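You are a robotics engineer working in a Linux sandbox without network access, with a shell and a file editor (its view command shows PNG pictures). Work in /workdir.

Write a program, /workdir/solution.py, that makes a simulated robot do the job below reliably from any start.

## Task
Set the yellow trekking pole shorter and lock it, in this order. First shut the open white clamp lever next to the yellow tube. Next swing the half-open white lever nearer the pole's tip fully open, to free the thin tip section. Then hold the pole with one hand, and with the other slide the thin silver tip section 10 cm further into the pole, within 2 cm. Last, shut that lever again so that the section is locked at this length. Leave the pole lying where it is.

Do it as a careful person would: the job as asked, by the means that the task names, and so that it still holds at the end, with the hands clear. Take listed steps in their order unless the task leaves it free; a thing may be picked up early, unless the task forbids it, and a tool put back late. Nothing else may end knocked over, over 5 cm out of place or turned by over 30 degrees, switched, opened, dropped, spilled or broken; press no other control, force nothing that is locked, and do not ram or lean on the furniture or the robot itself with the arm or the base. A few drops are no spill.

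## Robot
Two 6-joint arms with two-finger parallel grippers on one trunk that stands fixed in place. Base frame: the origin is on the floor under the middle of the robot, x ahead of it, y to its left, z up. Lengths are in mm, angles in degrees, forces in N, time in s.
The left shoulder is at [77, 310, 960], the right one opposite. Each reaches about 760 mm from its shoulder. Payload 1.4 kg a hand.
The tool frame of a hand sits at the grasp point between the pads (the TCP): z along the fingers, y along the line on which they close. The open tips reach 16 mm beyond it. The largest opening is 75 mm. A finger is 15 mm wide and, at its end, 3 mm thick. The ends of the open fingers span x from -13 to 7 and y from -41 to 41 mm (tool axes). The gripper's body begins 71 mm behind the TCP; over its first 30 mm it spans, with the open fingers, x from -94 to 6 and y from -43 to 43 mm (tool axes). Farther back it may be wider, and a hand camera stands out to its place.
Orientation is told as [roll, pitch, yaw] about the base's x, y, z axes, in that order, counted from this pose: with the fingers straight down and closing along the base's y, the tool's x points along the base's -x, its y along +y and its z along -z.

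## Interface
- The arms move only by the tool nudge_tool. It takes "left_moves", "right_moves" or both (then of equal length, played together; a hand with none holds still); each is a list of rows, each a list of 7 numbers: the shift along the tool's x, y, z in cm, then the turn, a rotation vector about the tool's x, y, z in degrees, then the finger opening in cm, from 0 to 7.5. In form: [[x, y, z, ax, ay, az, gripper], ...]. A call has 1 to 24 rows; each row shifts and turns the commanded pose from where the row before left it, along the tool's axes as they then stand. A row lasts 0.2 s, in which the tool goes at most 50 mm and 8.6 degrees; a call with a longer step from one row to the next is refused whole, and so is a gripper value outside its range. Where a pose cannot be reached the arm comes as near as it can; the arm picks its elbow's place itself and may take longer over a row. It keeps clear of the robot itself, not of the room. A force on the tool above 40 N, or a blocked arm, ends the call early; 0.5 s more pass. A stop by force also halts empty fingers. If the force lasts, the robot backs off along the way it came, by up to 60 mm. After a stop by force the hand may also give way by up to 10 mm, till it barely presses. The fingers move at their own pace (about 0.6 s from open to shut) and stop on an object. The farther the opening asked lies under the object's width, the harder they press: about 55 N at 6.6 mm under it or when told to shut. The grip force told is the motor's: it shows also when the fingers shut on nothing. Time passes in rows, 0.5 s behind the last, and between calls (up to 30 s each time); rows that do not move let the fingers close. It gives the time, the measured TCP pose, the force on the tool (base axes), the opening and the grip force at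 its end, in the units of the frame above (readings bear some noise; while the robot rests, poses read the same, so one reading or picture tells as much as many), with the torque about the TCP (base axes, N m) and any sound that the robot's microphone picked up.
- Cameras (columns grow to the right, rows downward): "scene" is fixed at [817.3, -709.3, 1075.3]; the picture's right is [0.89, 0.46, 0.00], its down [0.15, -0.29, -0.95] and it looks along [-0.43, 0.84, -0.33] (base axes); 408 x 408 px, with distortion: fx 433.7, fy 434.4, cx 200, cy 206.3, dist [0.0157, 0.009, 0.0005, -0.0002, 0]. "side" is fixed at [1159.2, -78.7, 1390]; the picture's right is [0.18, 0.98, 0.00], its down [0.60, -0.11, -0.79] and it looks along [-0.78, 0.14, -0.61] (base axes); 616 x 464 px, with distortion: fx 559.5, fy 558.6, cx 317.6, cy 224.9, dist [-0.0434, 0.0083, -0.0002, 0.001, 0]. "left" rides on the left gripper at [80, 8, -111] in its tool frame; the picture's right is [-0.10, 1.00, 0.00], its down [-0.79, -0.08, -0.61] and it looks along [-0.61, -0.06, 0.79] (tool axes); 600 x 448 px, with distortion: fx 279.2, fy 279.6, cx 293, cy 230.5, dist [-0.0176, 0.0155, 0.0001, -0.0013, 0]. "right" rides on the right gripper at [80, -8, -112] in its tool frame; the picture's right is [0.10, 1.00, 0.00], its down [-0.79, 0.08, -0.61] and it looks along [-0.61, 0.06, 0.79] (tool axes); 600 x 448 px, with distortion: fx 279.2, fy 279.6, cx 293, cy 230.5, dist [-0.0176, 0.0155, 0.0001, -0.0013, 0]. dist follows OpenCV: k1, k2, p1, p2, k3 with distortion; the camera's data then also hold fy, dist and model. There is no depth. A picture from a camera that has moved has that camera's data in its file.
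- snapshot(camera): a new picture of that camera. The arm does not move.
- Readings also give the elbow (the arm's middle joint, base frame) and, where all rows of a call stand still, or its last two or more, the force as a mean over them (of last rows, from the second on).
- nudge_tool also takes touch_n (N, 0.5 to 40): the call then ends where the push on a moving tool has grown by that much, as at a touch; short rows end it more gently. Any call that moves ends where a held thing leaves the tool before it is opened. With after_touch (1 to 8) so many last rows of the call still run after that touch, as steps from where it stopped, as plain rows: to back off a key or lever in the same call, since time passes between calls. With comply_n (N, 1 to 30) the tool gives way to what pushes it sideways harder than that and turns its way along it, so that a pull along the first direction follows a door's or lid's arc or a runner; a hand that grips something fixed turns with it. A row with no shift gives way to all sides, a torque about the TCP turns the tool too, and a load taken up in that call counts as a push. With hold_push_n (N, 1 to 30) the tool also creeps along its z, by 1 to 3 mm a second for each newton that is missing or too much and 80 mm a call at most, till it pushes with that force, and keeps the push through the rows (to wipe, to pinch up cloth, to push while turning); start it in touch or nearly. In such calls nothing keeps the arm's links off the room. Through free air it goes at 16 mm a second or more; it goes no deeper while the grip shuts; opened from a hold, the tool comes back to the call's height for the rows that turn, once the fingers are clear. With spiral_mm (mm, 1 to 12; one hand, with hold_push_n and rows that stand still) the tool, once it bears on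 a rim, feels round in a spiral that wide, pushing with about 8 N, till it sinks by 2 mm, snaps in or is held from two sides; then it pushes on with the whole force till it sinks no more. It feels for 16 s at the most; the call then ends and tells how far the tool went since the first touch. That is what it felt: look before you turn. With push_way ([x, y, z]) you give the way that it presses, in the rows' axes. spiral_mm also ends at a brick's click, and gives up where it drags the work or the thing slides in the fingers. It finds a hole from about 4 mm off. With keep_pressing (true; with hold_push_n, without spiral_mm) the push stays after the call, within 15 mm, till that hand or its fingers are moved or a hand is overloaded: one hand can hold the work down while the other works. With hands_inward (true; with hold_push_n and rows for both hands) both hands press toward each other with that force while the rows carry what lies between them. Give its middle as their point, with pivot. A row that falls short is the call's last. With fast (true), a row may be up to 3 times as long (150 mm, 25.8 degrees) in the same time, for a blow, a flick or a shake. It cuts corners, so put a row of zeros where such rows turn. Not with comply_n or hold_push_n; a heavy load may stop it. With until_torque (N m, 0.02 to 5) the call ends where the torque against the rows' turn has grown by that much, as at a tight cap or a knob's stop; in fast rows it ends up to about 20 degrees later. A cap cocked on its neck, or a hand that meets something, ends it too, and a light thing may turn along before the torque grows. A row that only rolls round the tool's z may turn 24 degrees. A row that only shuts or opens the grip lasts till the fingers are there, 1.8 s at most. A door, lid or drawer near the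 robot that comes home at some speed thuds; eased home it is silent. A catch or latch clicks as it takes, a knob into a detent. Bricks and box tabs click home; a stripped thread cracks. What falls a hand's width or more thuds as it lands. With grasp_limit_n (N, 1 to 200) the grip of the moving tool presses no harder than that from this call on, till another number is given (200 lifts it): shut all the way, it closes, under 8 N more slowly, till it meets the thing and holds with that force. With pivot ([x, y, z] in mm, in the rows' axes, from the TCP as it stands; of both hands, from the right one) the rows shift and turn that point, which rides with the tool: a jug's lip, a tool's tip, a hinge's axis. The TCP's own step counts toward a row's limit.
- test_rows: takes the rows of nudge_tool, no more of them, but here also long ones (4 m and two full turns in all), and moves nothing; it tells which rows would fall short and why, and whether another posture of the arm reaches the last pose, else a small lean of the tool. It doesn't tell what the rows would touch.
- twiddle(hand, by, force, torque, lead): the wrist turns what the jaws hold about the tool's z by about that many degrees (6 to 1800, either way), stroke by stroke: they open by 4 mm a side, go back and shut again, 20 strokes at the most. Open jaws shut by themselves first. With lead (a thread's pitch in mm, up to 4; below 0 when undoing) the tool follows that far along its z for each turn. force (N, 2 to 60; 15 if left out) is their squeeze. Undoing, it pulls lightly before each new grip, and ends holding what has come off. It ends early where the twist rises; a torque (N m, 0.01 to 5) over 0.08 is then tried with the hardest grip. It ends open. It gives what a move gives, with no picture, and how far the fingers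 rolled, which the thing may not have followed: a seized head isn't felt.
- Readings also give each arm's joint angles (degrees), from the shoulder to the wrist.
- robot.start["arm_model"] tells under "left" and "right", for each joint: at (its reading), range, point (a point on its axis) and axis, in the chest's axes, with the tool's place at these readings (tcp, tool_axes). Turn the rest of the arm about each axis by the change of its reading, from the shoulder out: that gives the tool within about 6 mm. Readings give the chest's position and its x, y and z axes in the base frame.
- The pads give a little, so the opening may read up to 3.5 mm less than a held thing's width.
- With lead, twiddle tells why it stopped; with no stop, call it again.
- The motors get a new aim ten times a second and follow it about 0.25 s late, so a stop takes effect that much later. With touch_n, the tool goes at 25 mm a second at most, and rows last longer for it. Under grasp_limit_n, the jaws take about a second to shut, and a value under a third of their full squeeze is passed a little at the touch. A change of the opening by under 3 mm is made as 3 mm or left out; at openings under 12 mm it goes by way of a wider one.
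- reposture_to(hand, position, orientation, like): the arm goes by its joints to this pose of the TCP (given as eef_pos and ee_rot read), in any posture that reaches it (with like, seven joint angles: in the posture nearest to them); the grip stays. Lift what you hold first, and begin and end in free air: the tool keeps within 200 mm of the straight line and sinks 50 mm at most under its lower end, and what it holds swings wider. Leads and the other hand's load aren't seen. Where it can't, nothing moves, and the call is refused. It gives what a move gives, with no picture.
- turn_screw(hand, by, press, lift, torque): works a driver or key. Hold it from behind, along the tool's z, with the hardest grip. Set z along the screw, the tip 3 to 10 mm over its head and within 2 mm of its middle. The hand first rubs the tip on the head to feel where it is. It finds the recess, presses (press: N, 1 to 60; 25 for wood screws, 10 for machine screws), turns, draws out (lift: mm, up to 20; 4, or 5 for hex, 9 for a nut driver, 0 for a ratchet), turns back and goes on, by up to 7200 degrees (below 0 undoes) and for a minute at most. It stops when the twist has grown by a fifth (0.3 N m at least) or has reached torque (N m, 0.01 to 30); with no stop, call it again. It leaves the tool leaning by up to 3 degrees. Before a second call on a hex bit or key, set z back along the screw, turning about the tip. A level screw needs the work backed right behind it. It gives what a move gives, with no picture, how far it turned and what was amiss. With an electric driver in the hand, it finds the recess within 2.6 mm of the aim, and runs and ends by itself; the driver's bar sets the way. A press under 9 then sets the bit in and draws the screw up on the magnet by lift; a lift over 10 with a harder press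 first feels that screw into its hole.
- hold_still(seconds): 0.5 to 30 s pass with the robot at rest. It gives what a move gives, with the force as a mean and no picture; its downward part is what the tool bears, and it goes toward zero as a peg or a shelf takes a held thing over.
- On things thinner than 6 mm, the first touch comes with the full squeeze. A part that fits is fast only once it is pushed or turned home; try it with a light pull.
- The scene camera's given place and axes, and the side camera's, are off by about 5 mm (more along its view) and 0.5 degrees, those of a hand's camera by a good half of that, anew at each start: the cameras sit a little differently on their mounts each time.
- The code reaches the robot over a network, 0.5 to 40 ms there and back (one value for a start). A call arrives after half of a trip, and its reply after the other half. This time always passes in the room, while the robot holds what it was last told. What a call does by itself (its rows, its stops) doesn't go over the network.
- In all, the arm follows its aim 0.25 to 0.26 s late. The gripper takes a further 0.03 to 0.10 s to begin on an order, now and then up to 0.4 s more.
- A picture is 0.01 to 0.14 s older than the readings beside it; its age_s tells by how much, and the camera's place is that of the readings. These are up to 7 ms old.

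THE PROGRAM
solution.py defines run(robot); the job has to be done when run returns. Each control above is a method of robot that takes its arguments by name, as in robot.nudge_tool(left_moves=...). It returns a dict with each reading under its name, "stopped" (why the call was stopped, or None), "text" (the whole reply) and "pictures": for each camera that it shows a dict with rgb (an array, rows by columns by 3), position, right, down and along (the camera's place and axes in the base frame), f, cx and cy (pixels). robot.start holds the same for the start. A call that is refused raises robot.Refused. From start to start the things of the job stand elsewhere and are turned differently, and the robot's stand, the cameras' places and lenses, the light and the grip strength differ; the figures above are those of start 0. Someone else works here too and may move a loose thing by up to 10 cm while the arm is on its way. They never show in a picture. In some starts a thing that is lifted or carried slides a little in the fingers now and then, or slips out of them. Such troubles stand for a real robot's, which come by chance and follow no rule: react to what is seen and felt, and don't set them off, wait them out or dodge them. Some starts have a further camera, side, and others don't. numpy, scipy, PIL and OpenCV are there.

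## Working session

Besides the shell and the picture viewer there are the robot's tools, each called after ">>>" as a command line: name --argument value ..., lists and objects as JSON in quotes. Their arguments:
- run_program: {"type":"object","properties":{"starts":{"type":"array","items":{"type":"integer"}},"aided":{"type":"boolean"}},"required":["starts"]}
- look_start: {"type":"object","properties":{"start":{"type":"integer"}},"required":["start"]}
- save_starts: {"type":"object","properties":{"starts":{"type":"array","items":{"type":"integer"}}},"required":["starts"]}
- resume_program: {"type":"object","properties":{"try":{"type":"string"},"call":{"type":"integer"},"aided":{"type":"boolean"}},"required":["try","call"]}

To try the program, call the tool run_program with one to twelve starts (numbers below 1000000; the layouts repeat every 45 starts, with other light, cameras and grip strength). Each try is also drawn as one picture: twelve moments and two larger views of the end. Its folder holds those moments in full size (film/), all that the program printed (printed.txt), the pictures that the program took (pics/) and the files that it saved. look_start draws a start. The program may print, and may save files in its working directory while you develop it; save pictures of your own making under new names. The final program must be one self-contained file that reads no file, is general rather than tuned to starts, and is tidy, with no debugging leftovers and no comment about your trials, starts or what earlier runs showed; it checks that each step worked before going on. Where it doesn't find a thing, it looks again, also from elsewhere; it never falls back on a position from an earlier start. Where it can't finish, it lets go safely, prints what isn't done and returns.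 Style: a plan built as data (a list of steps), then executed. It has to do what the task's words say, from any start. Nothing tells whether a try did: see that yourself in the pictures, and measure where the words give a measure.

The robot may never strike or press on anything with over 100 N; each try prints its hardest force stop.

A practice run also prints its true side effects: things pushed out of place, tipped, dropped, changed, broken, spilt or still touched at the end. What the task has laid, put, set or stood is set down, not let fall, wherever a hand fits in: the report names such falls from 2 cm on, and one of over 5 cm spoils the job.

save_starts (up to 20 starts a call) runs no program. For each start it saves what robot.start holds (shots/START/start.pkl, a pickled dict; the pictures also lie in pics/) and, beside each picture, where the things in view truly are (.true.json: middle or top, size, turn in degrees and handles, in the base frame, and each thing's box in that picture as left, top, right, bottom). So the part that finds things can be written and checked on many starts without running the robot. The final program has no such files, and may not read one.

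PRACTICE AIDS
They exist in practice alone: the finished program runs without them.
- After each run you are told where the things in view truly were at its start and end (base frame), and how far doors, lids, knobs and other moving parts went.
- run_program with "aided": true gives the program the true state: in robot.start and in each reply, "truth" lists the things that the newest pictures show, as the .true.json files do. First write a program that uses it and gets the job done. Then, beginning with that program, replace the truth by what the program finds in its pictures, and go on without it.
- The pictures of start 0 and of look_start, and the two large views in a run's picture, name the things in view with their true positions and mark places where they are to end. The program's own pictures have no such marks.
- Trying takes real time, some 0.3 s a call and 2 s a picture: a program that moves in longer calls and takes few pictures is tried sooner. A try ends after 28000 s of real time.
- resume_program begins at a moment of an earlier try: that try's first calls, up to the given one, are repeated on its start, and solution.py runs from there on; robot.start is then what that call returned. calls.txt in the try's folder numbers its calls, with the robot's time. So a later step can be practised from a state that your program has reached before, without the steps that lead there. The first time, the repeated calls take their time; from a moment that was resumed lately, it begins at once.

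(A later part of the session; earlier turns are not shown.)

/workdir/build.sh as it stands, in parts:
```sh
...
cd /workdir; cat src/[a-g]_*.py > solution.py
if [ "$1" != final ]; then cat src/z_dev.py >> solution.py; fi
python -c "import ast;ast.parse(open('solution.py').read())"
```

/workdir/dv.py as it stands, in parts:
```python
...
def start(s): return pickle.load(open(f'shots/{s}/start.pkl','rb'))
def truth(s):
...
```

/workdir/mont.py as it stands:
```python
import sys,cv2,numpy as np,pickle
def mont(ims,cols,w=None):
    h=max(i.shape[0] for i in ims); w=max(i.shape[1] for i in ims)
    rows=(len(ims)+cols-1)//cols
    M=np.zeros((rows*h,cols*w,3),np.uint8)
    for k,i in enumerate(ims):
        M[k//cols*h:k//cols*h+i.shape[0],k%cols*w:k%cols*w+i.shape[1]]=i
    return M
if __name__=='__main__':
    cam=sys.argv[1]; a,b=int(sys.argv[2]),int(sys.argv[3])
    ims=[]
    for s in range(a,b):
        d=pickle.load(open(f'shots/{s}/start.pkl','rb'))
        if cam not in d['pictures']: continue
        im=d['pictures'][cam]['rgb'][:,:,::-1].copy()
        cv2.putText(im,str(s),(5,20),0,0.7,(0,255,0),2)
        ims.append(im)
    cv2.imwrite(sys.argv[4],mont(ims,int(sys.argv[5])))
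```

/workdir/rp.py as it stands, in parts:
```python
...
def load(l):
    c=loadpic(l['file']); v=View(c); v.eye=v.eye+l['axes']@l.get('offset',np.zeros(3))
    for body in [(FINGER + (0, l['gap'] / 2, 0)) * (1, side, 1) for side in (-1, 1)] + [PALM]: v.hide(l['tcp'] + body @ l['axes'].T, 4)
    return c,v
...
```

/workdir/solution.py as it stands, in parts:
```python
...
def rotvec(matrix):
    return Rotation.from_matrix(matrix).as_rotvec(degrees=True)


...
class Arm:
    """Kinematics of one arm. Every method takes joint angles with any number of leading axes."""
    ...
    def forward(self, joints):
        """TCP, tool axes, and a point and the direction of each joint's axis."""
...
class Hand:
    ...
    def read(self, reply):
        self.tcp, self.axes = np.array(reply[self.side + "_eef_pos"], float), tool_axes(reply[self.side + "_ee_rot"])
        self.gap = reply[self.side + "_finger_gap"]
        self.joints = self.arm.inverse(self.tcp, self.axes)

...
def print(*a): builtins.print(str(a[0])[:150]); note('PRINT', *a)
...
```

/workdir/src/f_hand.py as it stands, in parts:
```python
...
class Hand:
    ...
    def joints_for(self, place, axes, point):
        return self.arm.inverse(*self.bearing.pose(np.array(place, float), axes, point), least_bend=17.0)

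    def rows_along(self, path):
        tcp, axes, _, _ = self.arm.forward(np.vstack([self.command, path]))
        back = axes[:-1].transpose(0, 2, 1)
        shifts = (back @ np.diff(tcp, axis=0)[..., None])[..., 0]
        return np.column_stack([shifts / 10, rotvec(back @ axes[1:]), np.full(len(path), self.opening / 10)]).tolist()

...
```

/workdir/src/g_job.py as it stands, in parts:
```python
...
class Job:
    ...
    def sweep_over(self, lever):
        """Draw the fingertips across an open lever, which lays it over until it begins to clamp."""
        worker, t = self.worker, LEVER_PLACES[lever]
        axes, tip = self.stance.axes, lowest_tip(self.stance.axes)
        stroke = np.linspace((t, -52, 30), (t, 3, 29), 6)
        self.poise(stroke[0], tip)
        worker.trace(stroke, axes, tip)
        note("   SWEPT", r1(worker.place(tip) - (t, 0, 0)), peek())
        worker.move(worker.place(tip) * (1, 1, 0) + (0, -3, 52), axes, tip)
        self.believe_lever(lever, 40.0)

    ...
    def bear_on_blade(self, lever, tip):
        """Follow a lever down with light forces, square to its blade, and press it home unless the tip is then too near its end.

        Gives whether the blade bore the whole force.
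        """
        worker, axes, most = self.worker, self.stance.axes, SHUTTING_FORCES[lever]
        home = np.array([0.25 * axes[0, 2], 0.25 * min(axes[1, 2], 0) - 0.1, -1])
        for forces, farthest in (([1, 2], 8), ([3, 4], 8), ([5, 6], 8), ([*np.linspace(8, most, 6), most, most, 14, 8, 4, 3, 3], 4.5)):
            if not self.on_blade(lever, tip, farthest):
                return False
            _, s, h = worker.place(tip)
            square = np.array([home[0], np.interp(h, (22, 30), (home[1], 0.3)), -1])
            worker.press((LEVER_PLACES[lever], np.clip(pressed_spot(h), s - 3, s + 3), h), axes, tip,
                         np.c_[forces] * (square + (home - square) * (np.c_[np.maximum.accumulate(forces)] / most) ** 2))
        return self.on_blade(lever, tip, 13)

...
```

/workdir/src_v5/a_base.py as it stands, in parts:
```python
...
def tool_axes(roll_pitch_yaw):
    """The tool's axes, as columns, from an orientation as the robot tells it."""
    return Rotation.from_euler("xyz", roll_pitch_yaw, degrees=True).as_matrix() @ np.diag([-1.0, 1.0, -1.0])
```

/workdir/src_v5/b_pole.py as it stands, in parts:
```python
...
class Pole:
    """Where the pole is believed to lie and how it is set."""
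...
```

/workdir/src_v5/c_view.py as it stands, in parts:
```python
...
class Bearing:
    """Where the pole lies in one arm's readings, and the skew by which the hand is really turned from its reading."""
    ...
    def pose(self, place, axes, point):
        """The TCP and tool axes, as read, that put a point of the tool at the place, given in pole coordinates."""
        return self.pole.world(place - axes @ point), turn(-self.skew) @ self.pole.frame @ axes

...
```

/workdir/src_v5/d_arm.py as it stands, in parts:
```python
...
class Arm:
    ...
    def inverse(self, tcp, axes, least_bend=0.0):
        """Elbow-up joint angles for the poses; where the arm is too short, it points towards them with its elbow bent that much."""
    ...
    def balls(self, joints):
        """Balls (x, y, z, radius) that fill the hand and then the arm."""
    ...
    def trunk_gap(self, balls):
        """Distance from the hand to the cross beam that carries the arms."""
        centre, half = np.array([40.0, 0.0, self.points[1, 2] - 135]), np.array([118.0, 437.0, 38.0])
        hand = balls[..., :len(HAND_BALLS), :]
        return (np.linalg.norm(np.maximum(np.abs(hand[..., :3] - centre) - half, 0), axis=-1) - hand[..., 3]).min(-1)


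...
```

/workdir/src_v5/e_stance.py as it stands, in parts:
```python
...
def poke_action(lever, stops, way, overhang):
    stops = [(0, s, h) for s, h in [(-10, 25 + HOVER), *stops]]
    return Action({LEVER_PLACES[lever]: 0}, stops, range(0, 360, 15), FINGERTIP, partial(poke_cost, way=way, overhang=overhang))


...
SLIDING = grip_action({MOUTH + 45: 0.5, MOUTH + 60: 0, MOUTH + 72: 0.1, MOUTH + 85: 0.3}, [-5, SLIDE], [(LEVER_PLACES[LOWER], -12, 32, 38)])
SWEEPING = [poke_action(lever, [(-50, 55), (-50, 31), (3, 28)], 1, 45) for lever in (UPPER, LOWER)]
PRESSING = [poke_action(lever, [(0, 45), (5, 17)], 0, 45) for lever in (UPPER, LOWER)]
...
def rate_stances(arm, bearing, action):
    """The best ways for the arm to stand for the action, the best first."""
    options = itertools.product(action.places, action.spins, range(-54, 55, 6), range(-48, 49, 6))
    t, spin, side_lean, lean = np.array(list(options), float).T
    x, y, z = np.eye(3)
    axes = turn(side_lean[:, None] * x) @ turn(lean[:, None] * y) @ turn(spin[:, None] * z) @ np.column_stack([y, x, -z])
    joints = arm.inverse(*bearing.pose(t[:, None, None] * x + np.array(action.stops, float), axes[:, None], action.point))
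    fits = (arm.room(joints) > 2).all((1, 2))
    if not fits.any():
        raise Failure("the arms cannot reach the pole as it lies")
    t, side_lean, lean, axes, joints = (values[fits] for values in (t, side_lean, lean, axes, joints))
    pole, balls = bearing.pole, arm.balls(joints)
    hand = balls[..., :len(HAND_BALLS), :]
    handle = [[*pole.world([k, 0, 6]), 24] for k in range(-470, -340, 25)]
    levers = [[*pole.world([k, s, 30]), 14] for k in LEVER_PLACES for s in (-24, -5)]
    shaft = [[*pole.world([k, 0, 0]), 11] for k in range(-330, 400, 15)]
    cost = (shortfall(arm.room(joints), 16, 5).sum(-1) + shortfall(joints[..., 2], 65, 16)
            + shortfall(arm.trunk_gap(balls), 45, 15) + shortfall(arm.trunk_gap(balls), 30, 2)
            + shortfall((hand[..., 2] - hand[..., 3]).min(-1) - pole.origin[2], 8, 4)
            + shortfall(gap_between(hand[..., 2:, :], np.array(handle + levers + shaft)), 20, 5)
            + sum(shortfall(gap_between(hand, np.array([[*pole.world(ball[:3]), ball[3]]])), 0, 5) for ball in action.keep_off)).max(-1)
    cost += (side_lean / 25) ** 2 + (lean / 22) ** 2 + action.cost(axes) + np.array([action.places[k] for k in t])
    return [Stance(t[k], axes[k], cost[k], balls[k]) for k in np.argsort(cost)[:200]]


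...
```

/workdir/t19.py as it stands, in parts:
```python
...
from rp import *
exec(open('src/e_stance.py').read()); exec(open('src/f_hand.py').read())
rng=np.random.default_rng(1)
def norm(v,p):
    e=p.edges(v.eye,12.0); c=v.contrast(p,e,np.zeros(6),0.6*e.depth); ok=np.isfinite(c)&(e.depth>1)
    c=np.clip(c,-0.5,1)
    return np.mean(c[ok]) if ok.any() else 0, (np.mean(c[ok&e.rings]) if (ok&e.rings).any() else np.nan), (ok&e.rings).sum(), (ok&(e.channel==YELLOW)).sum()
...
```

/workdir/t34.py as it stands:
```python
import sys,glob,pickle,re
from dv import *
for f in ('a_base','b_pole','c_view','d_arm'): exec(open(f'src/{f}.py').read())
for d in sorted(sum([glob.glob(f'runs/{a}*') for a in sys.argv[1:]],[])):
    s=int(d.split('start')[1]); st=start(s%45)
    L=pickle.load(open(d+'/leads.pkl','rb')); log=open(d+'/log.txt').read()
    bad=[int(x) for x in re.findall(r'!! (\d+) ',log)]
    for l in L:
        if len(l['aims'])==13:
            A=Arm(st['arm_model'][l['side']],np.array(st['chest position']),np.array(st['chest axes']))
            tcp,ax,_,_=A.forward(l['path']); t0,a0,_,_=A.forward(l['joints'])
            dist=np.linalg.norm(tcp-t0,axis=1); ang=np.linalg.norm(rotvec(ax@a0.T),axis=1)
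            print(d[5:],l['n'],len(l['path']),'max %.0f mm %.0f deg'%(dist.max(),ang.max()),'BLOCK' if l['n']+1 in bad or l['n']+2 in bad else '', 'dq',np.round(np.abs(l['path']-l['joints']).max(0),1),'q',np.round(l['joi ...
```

```bash
cd /workdir && python t34.py 025 026 027 | sort -k5 -n | tail -14 | cut -c1-200; n=$(grep -n '  !! ' runs/027_start63/log.txt | head -1 | cut -d: -f1); sed -n 95,101p runs/027_start63/calls.txt; sed -n 160,165p runs/027_start72/calls.txt; grep -B8 -A2 "row 12 (left" runs/018_start27/log.txt | cut -c1-200
```

```text
027_start61 86 24 max 208 mm 31 deg  dq [ 1.4 10.3  4.7 14.8  6.1  2.3] q [ 62.  68.  62.  13.  94. 100.] end [ 61.  79.  67.  28. 100.  98.]
026_start114 65 27 max 214 mm 31 deg  dq [ 0.2 10.3  5.5 14.6  3.2  2.8] q [  33.   67.   65.    9.   86. -103.] end [  33.   77.   71.   24.   83. -100.]
026_start114 90 27 max 214 mm 32 deg  dq [ 0.2  9.9  5.3 16.   4.3  2.6] q [  33.   68.   65.    7.   88. -103.] end [  33.   78.   71.   23.   83. -100.]
027_start61 110 24 max 214 mm 32 deg  dq [ 1.3 10.2  5.3 15.1  5.9  2.5] q [ 62.  70.  61.  13.  94. 100.] end [ 61.  80.  66.  28. 100.  97.]
027_start63 159 24 max 228 mm 36 deg  dq [ 2.3 11.2  4.4 18.9  2.7  3. ] q [ 41.  70.  57.  12.  71. -68.] end [ 43.  81.  61.  31.  68. -65.]
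025_start91 73 27 max 229 mm 34 deg  dq [ 0.2 10.5  5.7 16.8  1.7  3.1] q [ 31.  68.  63.   6.  82. -99.] end [ 31.  78.  68.  22.  80. -96.]
027_start63 183 24 max 231 mm 36 deg  dq [ 2.2 11.1  4.5 19.5  2.3  3.2] q [ 41.  70.  57.  11.  70. -68.] end [ 43.  81.  61.  31.  68. -65.]
027_start63 73 22 max 232 mm 37 deg  dq [ 2.2 10.7  5.2 19.7  4.5  3.3] q [ 42.  68.  59.  17.  76. -99.] end [ 44.  78.  64.  37.  71. -96.]
025_start91 102 27 max 234 mm 36 deg  dq [ 0.2  9.8  5.8 19.3  2.2  3.4] q [  31.   69.   65.    1.   82. -100.] end [ 31.  78.  70.  20.  80. -97.]
027_start63 97 25 max 236 mm 36 deg BLOCK dq [ 2.  10.8  6.6 17.3  4.2  3.3] q [ 43.  70.  57.  18.  76. -99.] end [ 45.  80.  64.  35.  72. -96.]
027_start72 115 28 max 250 mm 37 deg  dq [ 0.8 11.   5.4 20.   1.8  3.3] q [  71.   74.   54.    4.   86. -103.] end [  70.   84.   59.   23.   85. -101.]
027_start72 224 26 max 253 mm 37 deg  dq [ 0.7 11.3  5.  20.   6.   3.9] q [63. 77. 51. -6. 85. 50.] end [63. 88. 56. 14. 91. 46.]
027_start72 248 28 max 253 mm 37 deg  dq [ 0.7 11.2  5.  20.   5.7  3.9] q [64. 77. 51. -7. 85. 49.] end [63. 87. 56. 13. 91. 46.]
027_start72 162 28 max 256 mm 37 deg BLOCK dq [ 0.7 11.4  6.  18.7  2.   3.3] q [  70.   76.   52.    5.   86. -104.] end [  70.   86.   57.   23.   84. -101.]
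95 162.4 s snapshot
96 163.7 s nudge_tool
97 163.7 s snapshot
98 167.1 s nudge_tool
99 168.6 s nudge_tool
100 170.9 s nudge_tool
101 172.5 s nudge_tool
160 248.3 s snapshot
161 249.6 s nudge_tool
162 249.6 s snapshot
163 252.9 s nudge_tool
164 254.5 s nudge_tool
165 256.8 s nudge_tool
  69 l to 0.0 4.0 29.0 | at -2.0 2.8 33.3 | F 0.7 -0.9 2.4 | o -221.4 1.2 8.7 | dq 0.3 0.7 0.7 -0.9 0.6 0.2
  70 l to 0.0 4.0 26.0 | at -2.0 3.4 30.8 | F -1.9 -0.8 0.3 | o -221.5 1.3 8.7 | dq 0.1 0.7 0.5 -1.0 0.1 0.0
   FELT 3.0 1.9 -1.3 1.2
   PRESS 1 -2.0 3.4 30.8 [-0 60 200 100]
   PRESS 3 6.3 4.4 18.5 [-0 60 200 100]
   PRESS 5 4.4 7.4 16.4 [-0 60 200 100]
   PRESS 8.0 3.6 8.6 15.1 [-0 60 200 100]
  !! 78 clock: 97.3 left_eef_pos: [320.3, -334.6, 764.6] left_ee_rot: [48.9, 7.7, -171.4] left_force: [-6.6, 16.7, 7.8] left_wrist_torque: [-0.04, 0.04, -0.04] left_finger_gap: 7.7 left_grip_force: 0.
PRINT Could not shut the upper lever: stopped in row 12 (left hand): the arm was blocked; the commanded pose is now the measured one
  79 l to 11.3 10.3 31.9 | at 10.8 11.6 31.4 | F 8.4 4.3 2.9 | o -224.2 -1.9 10.1 | dq -0.1 -0.3 1.4 -2.1 0.1 -0.0
  80 l to 10.8 11.6 95.0 | at 15.1 14.6 73.3 | F -2.3 -0.9 -2.1 | o -224.2 -1.9 10.2 | dq 0.2 -3.5 4.5 -5.5 0.9 -0.2
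```

```bash
cd /workdir && cp solution.py sol_dev_keep.py && cat > t35.py <<'E'
import sys,glob,pickle,re
from dv import *
for f in ('a_base','b_pole','c_view','d_arm'): exec(open(f'src/{f}.py').read())
d='runs/027_start63'; st=start(63%45)
L=pickle.load(open(d+'/leads.pkl','rb'))
l=[l for l in L if l['n']==97 and len(l['aims'])==13][0]
A=Arm(st['arm_model'][l['side']],np.array(st['chest position']),np.array(st['chest axes']))
P=l['path']; tcp=A.forward(P)[0]; dist=np.linalg.norm(tcp-A.forward(l['joints'])[0],axis=1); k=int(np.argmax(dist>dist.max()-0.5))
print(k,np.round(dist))
def rows(path):
    tcp,axes,_,_=A.forward(np.vstack([l['command'],path])); back=axes[:-1].transpose(0,2,1)
    sh=(back@np.diff(tcp,axis=0)[...,None])[...,0]
    return np.round(np.column_stack([sh/10,rotvec(back@axes[1:]),np.full(len(path),.8)]),4).tolist()
V=[]
for n in (1,1,2,2,2,3,3,3,5):
    down=[P[k]+(l['command']-P[k])*x for x in np.linspace(0,1,8)[1:]]
    V.append((n,rows(np.vstack([P[:k],[P[k]]*n,down]))))
open('solution.py','w').write(f'''V={V!r}
def run(robot):
    for n,r in V:
        rep=robot.nudge_tool(right_moves=r); print(n,len(r),rep['stopped'],rep['right_eef_pos'],rep['clock'])
        if rep['stopped']: break
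''')
E
python t35.py
```

```text
11 [ 74.  97.  97. 126. 126. 154. 154. 182. 182. 209. 209. 236. 236. 236.
 213. 187. 160. 133. 133. 103.  71.  50.  29.  18.  18.]
```

>>> resume_program --try "027_start63" --call 97

```text
start 63: the program ran to its end; ended at 194 s after 7 calls; force stops 0; side effects: pole is still touched; pole lever1 is still touched; picture: runs/028_start63/film.png
truly, at the start (base frame, mm): pole eight upper lever middle [524.0, 142.0, 742.0], turned to 110.0 degrees (shut 0.0, open 110.0); pole eight lower lever middle [510.0, -5.0, 742.0], turned to 60.0 degrees (shut 0.0, open 110.0); number eight trekking pole middle [573.0, 366.0, 729.0], turned -98.0 degrees; pole eight lower section middle [517.0, -44.0, 721.0], slid to 200.0 (shut 0.0, open 330.0); wrist strap middle [605.0, 573.0, 727.0]; pole eight upper thumb nut middle [527.0, 142.0, 712.0], turned to 360.0 degrees (shut 0.0, open 540.0); spares drawer middle [462.0, -275.0, 593.0], slid to 0.0 (shut 0.0, open 300.0); pole eight middle section middle [548.0, 169.0, 722.0], slid to 100.0 (shut 0.0, open 340.0); wrist strap middle [687.0, -154.0, 715.0]; wrist strap middle [632.0, -310.0, 724.0]
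truly, at the end (base frame, mm): pole eight upper lever middle [534.0, 141.0, 735.0], turned to -0.0 degrees (shut 0.0, open 110.0); pole eight lower lever middle [509.0, -4.0, 741.0], turned to 59.9 degrees (shut 0.0, open 110.0); number eight trekking pole middle [570.0, 367.0, 729.0], turned -98.0 degrees; pole eight lower section middle [517.0, -44.0, 721.0], slid to 200.0 (shut 0.0, open 330.0); pole eight middle section middle [546.0, 170.0, 722.0], slid to 100.4 (shut 0.0, open 340.0); pole eight upper thumb nut middle [526.0, 143.0, 711.0], turned to 360.0 degrees (shut 0.0, open 540.0); wrist strap middle [693.0, 71.0, 715.0]; tool drawer middle [462.0, 262.0, 593.0], slid to 0.0 (shut 0.0, open 300.0); wrist strap middle [714.0, -12.0, 716.0]; wrist strap middle [601.0, 574.0, 727.0]; wrist strap middle [781.0, 32.0, 730.0]; wrist strap middle [726.0, -86.0, 716.0]; wrist strap middle [786.0, -45.0, 730.0]; wrist strap middle [687.0, -154.0, 715.0]; wrist strap middle [850.0, -122.0, 729.0]; number one trekking pole middle [984.0, 74.0, 732.0], turned 2.0 degrees
truly, parts that move: pole eight upper lever turns from 0 (shut) to 110 (open) degrees: 110 at the start, -0 to 110 on the way, -0 at the end; pole eight lower lever turns from 0 (shut) to 110 (open) degrees: 60 at the start, 59.9 to 60 on the way, 59.9 at the end; pole eight lower section slides from 0 (shut) to 330 (open) mm: 200 at the start, 200 to 200 on the way, 200 at the end; pole eight upper thumb nut turns from 0 (shut) to 540 (open) degrees: 360 at the start, 360 to 360 on the way, 360 at the end; spares drawer slides from 0 (shut) to 300 (open) mm: 0 at the start, 0 to 0 on the way, 0 at the end; pole eight middle section slides from 0 (shut) to 340 (open) mm: 100 at the start, 100 to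 100.4 on the way, 100.4 at the end; tool drawer slides from 0 (shut) to 300 (open) mm: 0 at the start, 0 to 0 on the way, 0 at the end
1 19 None [536.7, 140.0, 758.3] 168.0
1 19 None [536.6, 140.3, 758.5] 172.4
2 20 None [536.6, 140.2, 758.5] 176.9
2 20 None [536.5, 140.3, 758.3] 181.4
2 20 None [536.4, 140.3, 758.2] 185.9
3 21 None [536.4, 140.3, 758.2] 190.7
3 21 stopped in row 15 (right hand): the arm was blocked; the commanded pose is now the measured one [541.5, 145.8, 769.0] 194.1
```

```bash
cd /workdir && cp sol_dev_keep.py solution.py; sed -i 's/\[\*np.linspace(8, most, 6), most, most, 14, 8, 4, 3, 3\]/[*np.linspace(8, most, 6), most, 14, 8, 4, 3, 3]/' src/g_job.py; f=runs/027_start71/log.txt; n=$(grep -n '== shut the upper' $f | head -1 | cut -d: -f1); sed -n "$n,+18p" $f | cut -c1-150; echo; n=$(grep -n '== shut the upper' $f | sed -n 3p | cut -d: -f1); sed -n "$n,+32p" $f | cut -c1-150;  grep -m1 -A1 "!! 36" $f | cut -c1-900 | head -1
```

```text
== shut the upper lever 27
   STANCE 0.0 c 54.3 x 0.6 -0.7 -0.5 z -0.7 -0.2 -0.6
  28 r to 0.0 -10.0 105.0 | at 0.0 -12.4 107.5 | F 0.5 0.2 0.9 | o -222.8 6.5 12.4 | dq 0.0 0.7 0.4 -0.4 -0.4 0.2
29 r LOOK m=54 sh=0.87 jump -5.7 -2.2 4.6 sd 15.4 15.8 14.3 skew -0.2 0.7 -0.6 [110 60 200 100] 
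   STANCE 0.0 c 49.0 x 0.0 0.7 -0.7 z -0.7 -0.5 -0.4
  31 r to -10.0 -12.0 80.9 | at -5.7 -13.7 73.4 | F 2.8 -4.0 0.8 | o -222.8 6.6 12.3 | dq -0.2 0.1 0.4 -0.5 -0.5 -0.6
32 r LOOK m=53 sh=0.60 jump 1.0 -2.1 -2.6 sd 11.8 11.5 11.0 skew -0.5 1.3 -0.7 [110 60 200 100] 
   LEVER 0 110.0 0.35 [110 60 200 100] view 0.6 0.7 0.4
  33 r fingers 8 -> 8.5
  34 r to 0.0 -52.0 58.0 | at -2.5 -51.0 63.7 | F -3.2 5.4 -1.2 | o -222.9 6.6 12.3 | dq 0.2 -0.7 -0.2 -0.0 0.5 0.1
  35 r to 0.0 -52.0 58.0 | at -1.2 -52.0 59.3 | F 2.8 -4.2 0.5 | o -222.9 6.6 12.3 | dq 0.1 0.5 0.1 -0.4 0.7 0.4
  !! 36 clock: 77.9 left_eef_pos: [153.8, 484.7, 733.2] left_ee_rot: [18.0, 5.2, 109.6] left_force: [-2.0, 0.0, 19.3] left_wrist_torque: [0.06, -0.08,
  36 r to 0.0 -52.0 30.0 | at -0.7 -52.3 50.7 | F -1.6 2.1 0.3 | o -222.9 6.6 12.3 | dq 0.0 0.0 0.0 0.0 0.0 0.0
  !! 37 clock: 78.6 left_eef_pos: [153.8, 484.7, 733.2] left_ee_rot: [18.0, 5.2, 109.6] left_force: [-1.3, -0.8, 19.3] left_wrist_torque: [0.05, -0.1,
  37 r to 0.0 -52.0 30.0 | at -0.6 -52.3 50.5 | F -0.5 1.1 1.4 | o -222.9 6.6 12.3 | dq 0.0 0.0 0.0 0.0 0.0 0.0
PRINT Could not shut the upper lever: the right hand is kept from its place
  38 r to 7.7 -45.1 64.5 | at 7.8 -45.1 64.3 | F 0.3 -0.3 1.8 | o -222.9 6.7 12.3 | dq 0.0 -0.0 -0.0 0.0 0.0 0.0
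  39 r to 7.8 -45.1 95.0 | at 10.8 -46.6 84.3 | F -0.2 -0.2 -1.9 | o -222.9 6.7 12.3 | dq 0.1 -1.8 -0.5 0.2 -0.0 0.2
  40 r fingers 75 -> 74.8

== shut the upper lever 120
   STANCE 0.0 c 69.8 x -0.6 -0.7 0.4 z -0.5 -0.1 -0.9
  121 r to 0.0 -10.0 105.0 | at -0.1 -11.0 104.0 | F 1.1 -0.8 2.0 | o -223.5 5.7 13.9 | dq 0.2 1.3 -0.7 -0.1 -0.5 -0.1
122 r LOOK m=44 sh=0.77 jump -6.2 1.0 8.7 sd 15.6 16.1 14.8 skew 0.2 1.4 -0.6 [110 60 200 100] 
   STANCE 0.0 c 61.1 x 0.0 0.7 -0.7 z -0.7 -0.5 -0.4
  126 r to -10.0 -12.0 80.9 | at -8.3 -9.1 75.4 | F 0.2 1.3 -0.6 | o -223.7 5.8 13.9 | dq 0.1 0.9 -1.7 0.7 -0.5 -0.2
127 r LOOK m=55 sh=0.63 jump 1.5 -3.1 -4.3 sd 11.4 11.6 12.0 skew -0.3 1.4 -1.3 [110 60 200 101] 
   LEVER 0 110.0 0.30 [110 60 200 101] view 0.6 0.7 0.4
  128 r to 26.0 -36.0 80.9 | at 24.9 -36.9 84.4 | F -4.1 6.9 -1.6 | o -223.7 5.9 13.9 | dq -0.1 -0.1 -1.3 0.9 -0.5 -1.1
129 r LOOK m=14 sh=0.87 jump -1.8 -2.1 -0.2 sd 8.9 9.0 8.7 skew -0.4 1.3 -1.0 [110 60 200 101] 
   LEVER 0 110.0 0.41 [110 60 200 101] view 0.7 0.5 0.4
  130 r fingers 8 -> 8.5
  131 r to 0.0 -52.0 58.0 | at 2.5 -54.6 55.1 | F 2.5 -3.0 1.2 | o -223.7 5.9 13.9 | dq 0.4 1.0 -1.0 -0.3 0.3 0.2
  132 r to 0.0 -52.0 30.0 | at -1.6 -50.8 32.2 | F 3.0 -3.6 1.5 | o -223.8 5.9 13.9 | dq 0.4 0.8 -0.2 -0.8 0.5 0.1
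133 r LOOK-c m=50 sh=0.44 jump 2.4 0.4 0.0 sd 4.9 5.9 4.9 skew -0.5 1.3 -1.0 [110 60 200 101] 
  134 r to 0.0 -52.0 30.0 | at -0.7 -50.1 30.4 | F -3.2 6.5 -2.3 | o -223.8 5.9 13.9 | dq 0.4 -0.4 -0.8 0.4 0.3 -0.2
  135 r to 0.0 -41.0 29.8 | at -0.4 -41.7 30.5 | F 2.9 -6.0 1.5 | o -223.8 5.9 13.9 | dq -0.1 1.3 -1.7 1.0 -0.4 -0.3
  136 r to 0.3 -30.0 29.1 | at -0.3 -30.6 31.6 | F 3.0 -6.1 2.9 | o -223.8 5.9 13.9 | dq 0.0 1.1 -1.0 0.2 0.0 0.1
  137 r to 0.5 -19.0 27.5 | at -0.8 -20.7 29.6 | F 5.3 -10.9 3.4 | o -223.8 5.9 13.9 | dq -0.1 1.3 -1.5 0.8 -0.1 -0.2
  138 r to 1.0 -8.0 27.2 | at -0.0 -12.6 28.3 | F 3.7 -6.4 2.0 | o -223.8 5.9 13.9 | dq -0.4 1.4 -1.8 0.5 -0.3 -0.4
  139 r to 1.1 3.0 27.7 | at 1.3 -6.2 29.1 | F 4.4 -10.4 3.2 | o -223.8 5.9 13.9 | dq -0.4 2.7 -4.7 1.7 0.2 -0.4
   SWEPT 1.3 -6.2 29.1 [43 60 200 101]
  141 r to 1.3 -9.2 52.0 | at 1.5 -9.8 53.9 | F -4.7 7.5 -2.1 | o -223.8 5.9 13.9 | dq 0.5 -0.6 -0.1 -0.7 0.4 0.4
  142 r to -10.0 -12.0 80.9 | at -9.5 -14.4 78.5 | F 0.5 0.9 -3.3 | o -223.8 5.9 13.9 | dq 0.3 -0.4 -2.0 1.0 0.4 0.3
  143 r fingers 75 -> 75.0
144 r LOOK m=47 sh=0.60 jump 0.9 1.0 -1.3 sd 5.2 5.4 5.0 skew 0.5 1.2 -0.9 [43 60 200 101] 
   LEVER 0 45.0 0.31 [43 60 200 101] view 0.5 0.7 0.4
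  145 r to 26.0 -36.0 80.9 | at 25.3 -33.2 84.6 | F -4.0 5.7 -1.4 | o -223.8 5.9 13.9 | dq -0.1 -0.1 -0.7 -0.1 -0.8 -0.0
146 r LOOK m=9 sh=0.85 jump -2.6 -2.4 0.9 sd 9.7 9.7 9.1 skew 0.5 1.2 -0.8 [43 60 200 101] 
   LEVER 0 45.0 0.42 [43 60 200 101] view 0.7 0.6 0.4
   STANCE 0.0 c 4.9 x 0.5 -0.7 -0.5 z -0.7 0.1 -0.7
  148 r to 0.0 -10.0 105.0 | at -2.2 -9.6 106.2 | F -5.3 6.0 -0.1 | o -223.9 6.0 13.8 | dq 0.3 -0.9 0.2 -1.0 0.2 0.5
149 r LOOK m=46 sh=0.78 jump -2.4 2.1 0.9 sd 12.7 12.7 10.2 skew 1.1 1.4 -0.7 [43 60 200 101] 
  !! 36 clock: 77.9 left_eef_pos: [153.8, 484.7, 733.2] left_ee_rot: [18.0, 5.2, 109.6] left_force: [-2.0, 0.0, 19.3] left_wrist_torque: [0.06, -0.08, 0.01] left_finger_gap: 18.6 left_grip_force: 49.9 left_joint angles: [-64.5, 36.0, 0.0, 126.6, 33.9, 99.0, 45.6] left_elbow: [135.9, 458.0, 1174.2] right_eef_pos: [193.3, 248.8, 788.3] right_ee_rot: [-46.5, -47.7, -161.5] right_force: [1.5, 2.2, 0.3] right_wrist_torque: [0.01,
```

View /workdir/runs/027_start71/film.png

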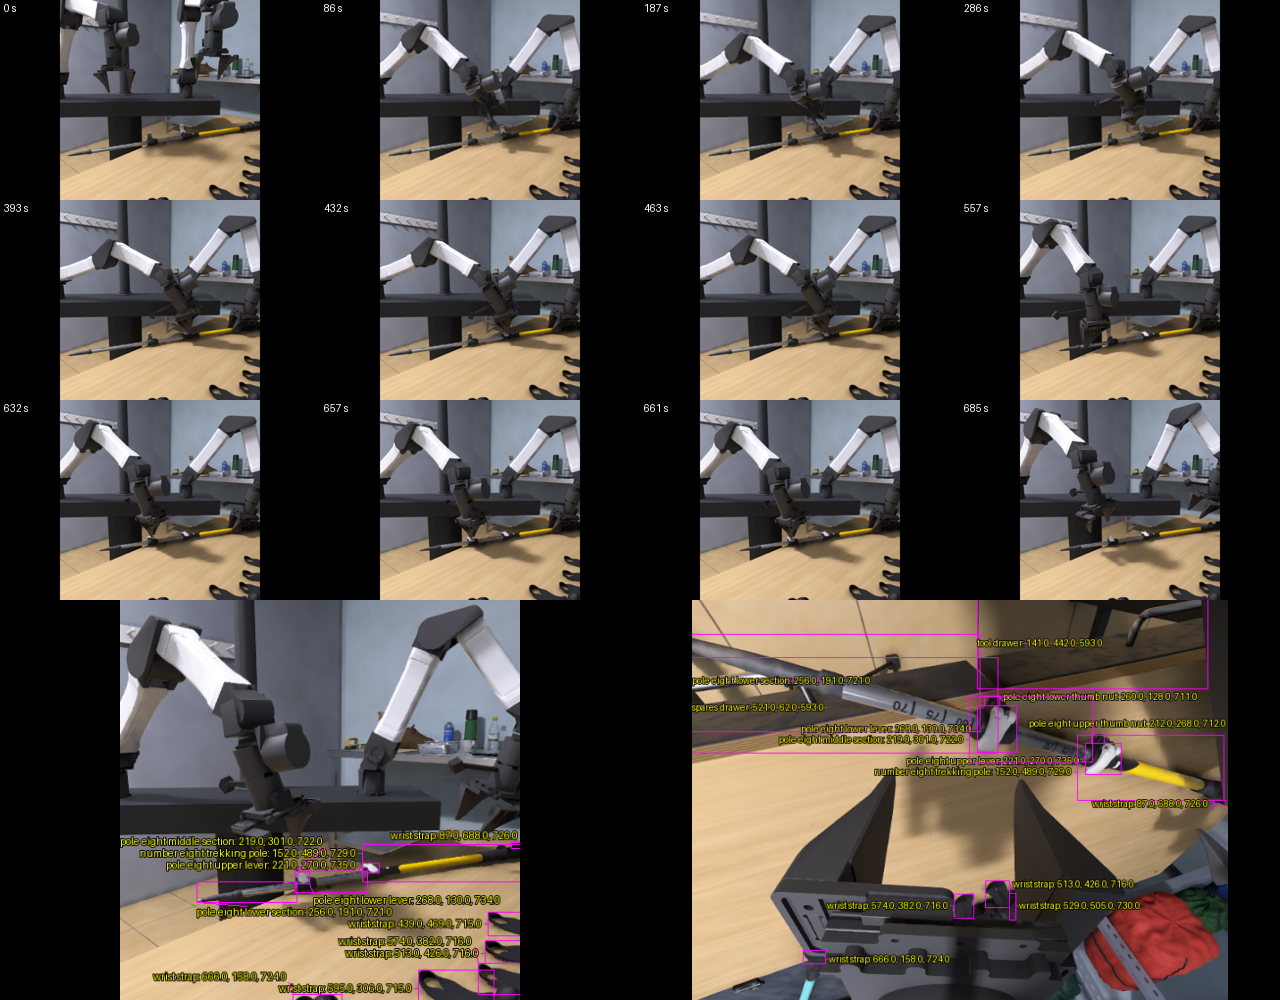

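```bash
cd /workdir && grep -rhoE "(out of reach|keeps? clear|fell short|would)[^\n]{0,200}" runs/*/printed.txt runs/*/log.txt 2>/dev/null | cut -c1-200 | sort | uniq -c | sort -rn | head; cat t22.py; python t22.py 26
```

```text
      2 out of reach, approached as far as the arm ca
from rp import *
src=open('src/e_stance.py').read()
src=src.replace("shortfall(arm.trunk_gap(balls), 40, 8)\n","shortfall(arm.trunk_gap(balls), 45, 15) + shortfall(arm.trunk_gap(balls), 28, 2)\n")
exec(src)
s=int(sys.argv[1])
d=start(s); o,a=truth(s); T=Pole(o,a,np.eye(6)); B=Bearing(T)
A={h:Arm(d['arm_model'][h],np.array(d['chest position']),np.array(d['chest axes'])) for h in('left','right')}
for w in ('right','left'):
  for name,act in (('sw50',SWEEPING[0]),('sw44',poke_action(0, [(-44, 55), (-44, 33), (3, 28)], 1, 45)),('press',PRESSING[0])):
    print(w,name)
    try: S=rate_stances(A[w],B,act)
    except Failure: continue
    for st in S[:40:8]:
        q=A[w].inverse(*B.pose(np.array(act.stops,float)+(st.t,0,0),st.axes,act.point)); b=A[w].balls(q)
        print(f'  c{st.cost:.1f} x',np.round(st.axes[:,0],1),'z',np.round(st.axes[:,2],1),'beam',np.round(A[w].trunk_gap(b).min()),'room',np.round(A[w].room(q).min(0)),'elbow',np.round(q[:,2].min()),'poke',np.round(act.cost(st.axes[None])[0],1))
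right sw50
  c49.1 x [ 0.6 -0.7 -0.5] z [-0.7 -0.2 -0.6] beam 17.0 room [108.  39.   6.  49.  44. 111.] elbow 38.0 poke 0.5
  c116.3 x [-0.7 -0.3  0.6] z [-0.6 -0.2 -0.8] beam 19.0 room [110.  40.  13.  40.  50.   2.] elbow 45.0 poke 54.9
  c151.2 x [-0.6 -0.7  0.5] z [-0.6 -0.1 -0.8] beam 9.0 room [108.  47.  26.  52.  58.  19.] elbow 58.0 poke 24.5
  c176.6 x [ 0.7  0.  -0.7] z [-0.7 -0.2 -0.7] beam 6.0 room [104.  43.   8.  40.  49.  75.] elbow 40.0 poke 0.8
  c199.7 x [ 0.6  0.  -0.8] z [-0.7 -0.2 -0.6] beam 7.0 room [105.  49.  24.  56.  45.  78.] elbow 56.0 poke 0.6
right sw44
  c20.9 x [ 0.6 -0.7 -0.5] z [-0.7 -0.2 -0.6] beam 23.0 room [109.  39.   6.  49.  44. 112.] elbow 38.0 poke 0.5
  c82.2 x [ 0.6  0.1 -0.8] z [-0.7 -0.3 -0.6] beam 23.0 room [108.  42.  11.  46.  37.  66.] elbow 43.0 poke 0.5
  c108.2 x [-0.8 -0.5  0.5] z [-0.5 -0.1 -0.9] beam 11.0 room [107.  48.  23.  44.  63.   5.] elbow 55.0 poke 7.4
  c126.7 x [ 0.3  0.5 -0.8] z [-0.7 -0.4 -0.5] beam 9.0 room [108.  45.  18.  47.  33.  38.] elbow 50.0 poke 0.2
  c147.1 x [ 0.6  0.2 -0.8] z [-0.7 -0.3 -0.6] beam 12.0 room [106.  48.  22.  53.  42.  65.] elbow 54.0 poke 0.5
right press
  c5.3 x [ 0.5 -0.7 -0.5] z [-0.7  0.  -0.7] beam 30.0 room [108.  48.  23.  57.  60. 108.] elbow 55.0 poke 0.4
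  c6.7 x [ 0.3  0.6 -0.8] z [-0.7 -0.3 -0.6] beam 40.0 room [110.  48.  26.  54.  38.  37.] elbow 58.0 poke 0.2
  c7.4 x [-0.6 -0.6  0.6] z [-0.6 -0.2 -0.8] beam 40.0 room [112.  40.  14.  44.  54.  22.] elbow 46.0 poke 2.8
  c8.8 x [ 0.2  0.8 -0.6] z [-0.7 -0.3 -0.7] beam 27.0 room [108.  50.  28.  49.  45.  16.] elbow 60.0 poke 0.1
  c10.7 x [ 0.6 -0.7 -0.5] z [-0.6  0.1 -0.8] beam 25.0 room [105.  49.  22.  53.  69. 110.] elbow 54.0 poke 0.5
left sw50
  c4.7 x [-1.   0.1  0.2] z [-0.2 -0.6 -0.8] beam 32.0 room [152.  75.  48.  17.  76.  55.] elbow 115.0 poke 1.5
  c5.9 x [-1.  -0.2  0.2] z [ 0.  -0.6 -0.8] beam 31.0 room [154.  77.  45.  20.  71.  64.] elbow 117.0 poke 2.9
  c6.9 x [-0.9  0.4 -0.3] z [ 0.  -0.7 -0.7] beam 31.0 room [155.  79.  43.  14.  68.  18.] elbow 119.0 poke 2.6
  c7.6 x [-1.   0.2 -0.2] z [ 0.  -0.7 -0.7] beam 33.0 room [155.  76.  45.  14.  68.  33.] elbow 117.0 poke 3.4
  c8.1 x [-1.   0.1 -0.2] z [ 0.1 -0.7 -0.7] beam 30.0 room [151.  78.  43.  15.  65.  30.] elbow 118.0 poke 3.4
left sw44
  c3.8 x [-1.  -0.2  0.2] z [-0.1 -0.5 -0.9] beam 32.0 room [156.  80.  44.  23.  76.  69.] elbow 121.0 poke 1.5
  c4.4 x [-0.9 -0.1  0.3] z [-0.2 -0.5 -0.8] beam 33.0 room [153.  77.  46.  21.  80.  72.] elbow 118.0 poke 2.1
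  c4.9 x [-1.   0.2 -0.2] z [ 0.  -0.6 -0.8] beam 29.0 room [156.  82.  42.  19.  70.  36.] elbow 122.0 poke 1.4
  c5.4 x [ 0.9 -0.4 -0.2] z [-0.4 -0.5 -0.7] beam 40.0 room [152.  75.  48.  12.  78.  21.] elbow 116.0 poke 1.4
  c6.2 x [ 0.7 -0.6 -0.1] z [-0.5 -0.4 -0.8] beam 37.0 room [157.  76.  48.  13.  74.  29.] elbow 116.0 poke 2.6
left press
  c0.9 x [ 0.5 -0.8  0.3] z [ 0.  -0.3 -1. ] beam 43.0 room [143.  88.  41.  34.  84.  74.] elbow 132.0 poke 0.4
  c1.1 x [-0.  -0.9  0.4] z [ 0.  -0.4 -0.9] beam 38.0 room [146.  81.  49.  30.  81. 101.] elbow 125.0 poke 0.0
  c1.3 x [ 0.5 -0.8  0.4] z [ 0.  -0.4 -0.9] beam 57.0 room [142.  82.  46.  30.  83.  75.] elbow 128.0 poke 0.4
  c1.4 x [ 0.5 -0.8  0.4] z [ 0.2 -0.3 -0.9] beam 38.0 room [134.  87.  38.  37.  75.  82.] elbow 136.0 poke 0.4
  c1.6 x [-0.  -0.9  0.4] z [ 0.1 -0.4 -0.9] beam 34.0 room [142.  81.  48.  31.  77. 105.] elbow 126.0 poke 0.0
```

```bash
cd /workdir && export OMP_NUM_THREADS=1 && cat > t36.py <<'E'
from rp import *
src=open('src/e_stance.py').read()
exec(src.replace("range(-54, 55, 6), range(-48, 49, 6)","range(-54, 10, 3), range(-66, 67, 3)"))
s=26
d=start(s); o,a=truth(s); T=Pole(o,a,np.eye(6)); B=Bearing(T)
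A=Arm(d['arm_model']['right'],np.array(d['chest position']),np.array(d['chest axes']))
q=A.inverse(np.array([193.3, 248.8, 788.3]),tool_axes([-46.5, -47.7, -161.5])); b=A.balls(q); print('stop gap',A.trunk_gap(b), q)
centre, half = np.array([40.0, 0.0, A.points[1, 2] - 135]), np.array([118.0, 437.0, 38.0])
print(np.round(np.linalg.norm(np.maximum(np.abs(b[:, :3] - centre) - half, 0), axis=-1) - b[:, 3]))
for r in (50,44,40):
    act=poke_action(0, [(-r, 55), (-r, 31), (3, 28)], 1, 45)
    S=rate_stances(A,B,act); print(r)
    for st in S[:6]:
        q=A.inverse(*B.pose(np.array(act.stops,float)+(st.t,0,0),st.axes,act.point)); b=A.balls(q)
        print(f'  c{st.cost:.1f} x',np.round(st.axes[:,0],1),'z',np.round(st.axes[:,2],2),'beam',np.round(A.trunk_gap(b)),'elbow',np.round(q[:,2]),'poke',np.round(act.cost(st.axes[None])[0],1))
E
python t36.py
```

```text
stop gap 16.804183677593194 [  63.6580272    62.85577582   67.40518764   31.1575893    29.25555416
 -102.36005529]
[ 25.  28.  50.  17.  45.  54.  79.  37.  54.  63.  97. 125. 144.  52.
  82. 112. 142. 173. 149. 129. 116. 111. 107. 105. 104. 105.]
50
  c35.7 x [ 0.5 -0.7 -0.4] z [-0.78 -0.23 -0.59] beam [58. 20. 20. 70.] elbow [48. 68. 68. 41.] poke 0.4
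  c38.0 x [ 0.5 -0.8 -0.4] z [-0.81 -0.27 -0.52] beam [59. 21. 21. 71.] elbow [48. 68. 67. 38.] poke 0.9
  c39.3 x [ 0.5 -0.7 -0.4] z [-0.81 -0.24 -0.54] beam [57. 19. 19. 69.] elbow [52. 71. 70. 44.] poke 0.4
  c46.9 x [ 0.5 -0.7 -0.5] z [-0.78 -0.19 -0.6 ] beam [56. 18. 18. 68.] elbow [52. 71. 71. 47.] poke 0.4
  c47.9 x [ 0.5 -0.8 -0.4] z [-0.84 -0.27 -0.47] beam [57. 19. 20. 70.] elbow [53. 71. 70. 43.] poke 2.2
  c48.1 x [ 0.5 -0.8 -0.4] z [-0.84 -0.25 -0.49] beam [56. 18. 18. 68.] elbow [56. 73. 72. 48.] poke 0.9
44
  c20.9 x [ 0.6 -0.7 -0.5] z [-0.74 -0.21 -0.64] beam [58. 23. 23. 68.] elbow [44. 64. 64. 38.] poke 0.5
  c26.1 x [ 0.5 -0.7 -0.5] z [-0.78 -0.19 -0.6 ] beam [56. 24. 23. 68.] elbow [52. 69. 69. 47.] poke 0.4
  c26.8 x [ 0.5 -0.7 -0.4] z [-0.78 -0.23 -0.59] beam [58. 25. 25. 70.] elbow [48. 66. 66. 41.] poke 0.4
  c30.7 x [ 0.   0.6 -0.8] z [-0.74 -0.52 -0.42] beam [63. 24. 24. 69.] elbow [46. 67. 66. 36.] poke 1.4
  c35.8 x [ 0.5 -0.7 -0.4] z [-0.81 -0.24 -0.54] beam [57. 25. 25. 69.] elbow [52. 68. 68. 44.] poke 0.4
  c37.3 x [ 0.5 -0.7 -0.5] z [-0.81 -0.21 -0.55] beam [56. 23. 23. 68.] elbow [56. 71. 71. 49.] poke 0.4
40
  c20.9 x [ 0.6 -0.7 -0.5] z [-0.74 -0.21 -0.64] beam [58. 27. 27. 68.] elbow [44. 62. 62. 38.] poke 0.5
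  c22.3 x [ 0.6 -0.6 -0.5] z [-0.74 -0.17 -0.65] beam [56. 23. 22. 63.] elbow [49. 66. 66. 45.] poke 0.5
  c22.4 x [ 0.   0.7 -0.7] z [-0.74 -0.5  -0.45] beam [61. 24. 23. 64.] elbow [51. 68. 68. 43.] poke 0.4
  c22.9 x [ 0.3  0.4 -0.9] z [-0.74 -0.45 -0.5 ] beam [64. 32. 24. 64.] elbow [44. 63. 63. 37.] poke 0.7
  c25.4 x [ 0.6 -0.6 -0.5] z [-0.71 -0.18 -0.68] beam [58. 22. 22. 62.] elbow [40. 60. 60. 35.] poke 0.6
  c26.1 x [ 0.5 -0.7 -0.5] z [-0.78 -0.19 -0.6 ] beam [56. 27. 27. 68.] elbow [52. 68. 67. 47.] poke 0.4
```

```bash
cd /workdir && python - <<'E'
p='src/g_job.py'; s=open(p).read()
s=s.replace("""        stroke = np.linspace((t, -52, 30), (t, 3, 29), 6)
""","""        start = next((s for s in (-52, -47) if worker.trunk_gap((t, s, 30), axes, tip) > 28), -42)
        stroke = np.linspace((t, start, 30), (t, 3, 29), 6)
""")
open(p,'w').write(s)
p='src/f_hand.py'; s=open(p).read()
s=s.replace("""    def rows_along(self, path):""","""    def trunk_gap(self, place, axes, point):
        return self.arm.trunk_gap(self.arm.balls(self.joints_for(place, axes, point)))

    def rows_along(self, path):""")
open(p,'w').write(s)
p='src/e_stance.py'; s=open(p).read()
s=s.replace("[(-50, 55), (-50, 31), (3, 28)]","[(-45, 55), (-45, 31), (3, 28)]")
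open(p,'w').write(s)
E
./build.sh; echo "PEEK = True" >> solution.py; ls shots | wc -l; for s in $(ls shots | sort -n); do ls shots/$s/pics | grep -q side || echo -n "$s "; done; echo; for d in runs/0*; do [ -d $d/pics ] && (ls $d/pics | grep -q side || echo -n "$(basename $d) "); done
```

```text
45

028_start63 
```

```bash
cd /workdir && cat t3.py; cat rp.py | head -30
```

```text
import sys,time
from dv import *
for f in ('a_base','b_pole','c_view'): exec(open(f'src/{f}.py').read())
for s in range(int(sys.argv[1]),int(sys.argv[2])):
    d=start(s); o,a=truth(s); T=Pole(o,a,None); out=f'{s:2d}'
    V={k:View(p) for k,p in d['pictures'].items()}
    for cams in (('scene','side','left','right'),('scene','left','right')):
        t=time.time()
        p=locate_pole([(V[c],*((0.5,6.0) if c in('scene','side') else (3.0,13.0))) for c in cams if c in V],{})
        if p is None: out+=' | NONE'; continue
        out+=f' | e={np.round(T.local(p.origin)).astype(int)} a={np.round(np.degrees(p.axis@T.frame[:,1:])).astype(int)} dot={p.axis@a:.0f} sil={p.silver:.0f} {time.time()-t:.0f}s'
    print(out,'side' in V,flush=True)
import sys,time,warnings
from dv import *
for f in ('a_base','b_pole','c_view','d_arm'): exec(open(f'/workdir/src/{f}.py').read())
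FIELDS=set(Pole.__dataclass_fields__)
def mkpole(d):
    p=Pole(**{k:v for k,v in d.items() if k in FIELDS})
    return p if len(p.doubt)==6 else replace(p,doubt=block_diag(p.doubt,3.0**2))
def rundir(r): return f'/workdir/runs/{r}' if not os.path.isdir(r) else r
def looks(r):
    d=rundir(r); L=pickle.load(open(d+'/looks.pkl','rb'))
    calls=[int(x.split()[0]) for x in open(d+'/calls.txt') if 'snapshot' in x]
    pics=[f for f in sorted(glob.glob(d+'/pics/*.png')) if not os.path.basename(f).startswith('000')]
    m=dict(zip(calls,pics))
    for l in L: l['dir']=d; l['file']=m[l['n']]
    return L
def load(l):
    c=loadpic(l['file']); v=View(c); v.eye=v.eye+l['axes']@l.get('offset',np.zeros(3))
    for body in [(FINGER + (0, l['gap'] / 2, 0)) * (1, side, 1) for side in (-1, 1)] + [PALM]: v.hide(l['tcp'] + body @ l['axes'].T, 4)
    return c,v
def draw(c,v,p,sc=2,mask=True):
    im=cv2.resize(c['rgb'][:,:,::-1],None,fx=sc,fy=sc,interpolation=cv2.INTER_CUBIC)
    if mask: cv2.drawContours(im,[(k*sc).astype(np.int32) for k in cv2.findContours(1-v.clear,cv2.RETR_LIST,cv2.CHAIN_APPROX_SIMPLE)[0]],-1,(255,0,0),1)
    e=p.edges(v.eye,5.0)
    for q in v.project(p.world(e.points)): cv2.circle(im,tuple(np.round(q*sc+(sc-1)/2).astype(int)),1,(0,0,255),-1)
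    for t,a in zip(LEVER_PLACES,p.levers):
        for side in (-1,1):
            q=v.project(p.world(np.column_stack([t+side*BLADE[:,3],blade_points(a)])))
            cv2.polylines(im,[np.round(q*sc+(sc-1)/2).astype(np.int32)],False,(0,200,0),1)
    return im
def label(im,t): cv2.putText(im,t,(5,18),0,0.6,(0,255,0),2); return im
```

```bash
cd /workdir && python - <<'E'
p='src/z_dev.py'; s=open(p).read()
s=s.replace("def run(robot):\n    try:","NOSIDE = False\ndef run(robot):\n    if NOSIDE: robot.start['pictures'].pop('side', None)\n    try:")
open(p,'w').write(s)
E
./build.sh; printf "PEEK = True\nNOSIDE = True\n" >> solution.py; tail -8 solution.py
```

```text
NOSIDE = False
def run(robot):
    if NOSIDE: robot.start['pictures'].pop('side', None)
    try: _run(Spy(robot))
    except Exception: note(traceback.format_exc()); builtins.print(traceback.format_exc()[-160:])
    open('log.txt', 'w').write('\n'.join(LINES)); pickle.dump(LOG, open('looks.pkl', 'wb')); pickle.dump(LEADS, open('leads.pkl', 'wb'))
PEEK = True
NOSIDE = True
```

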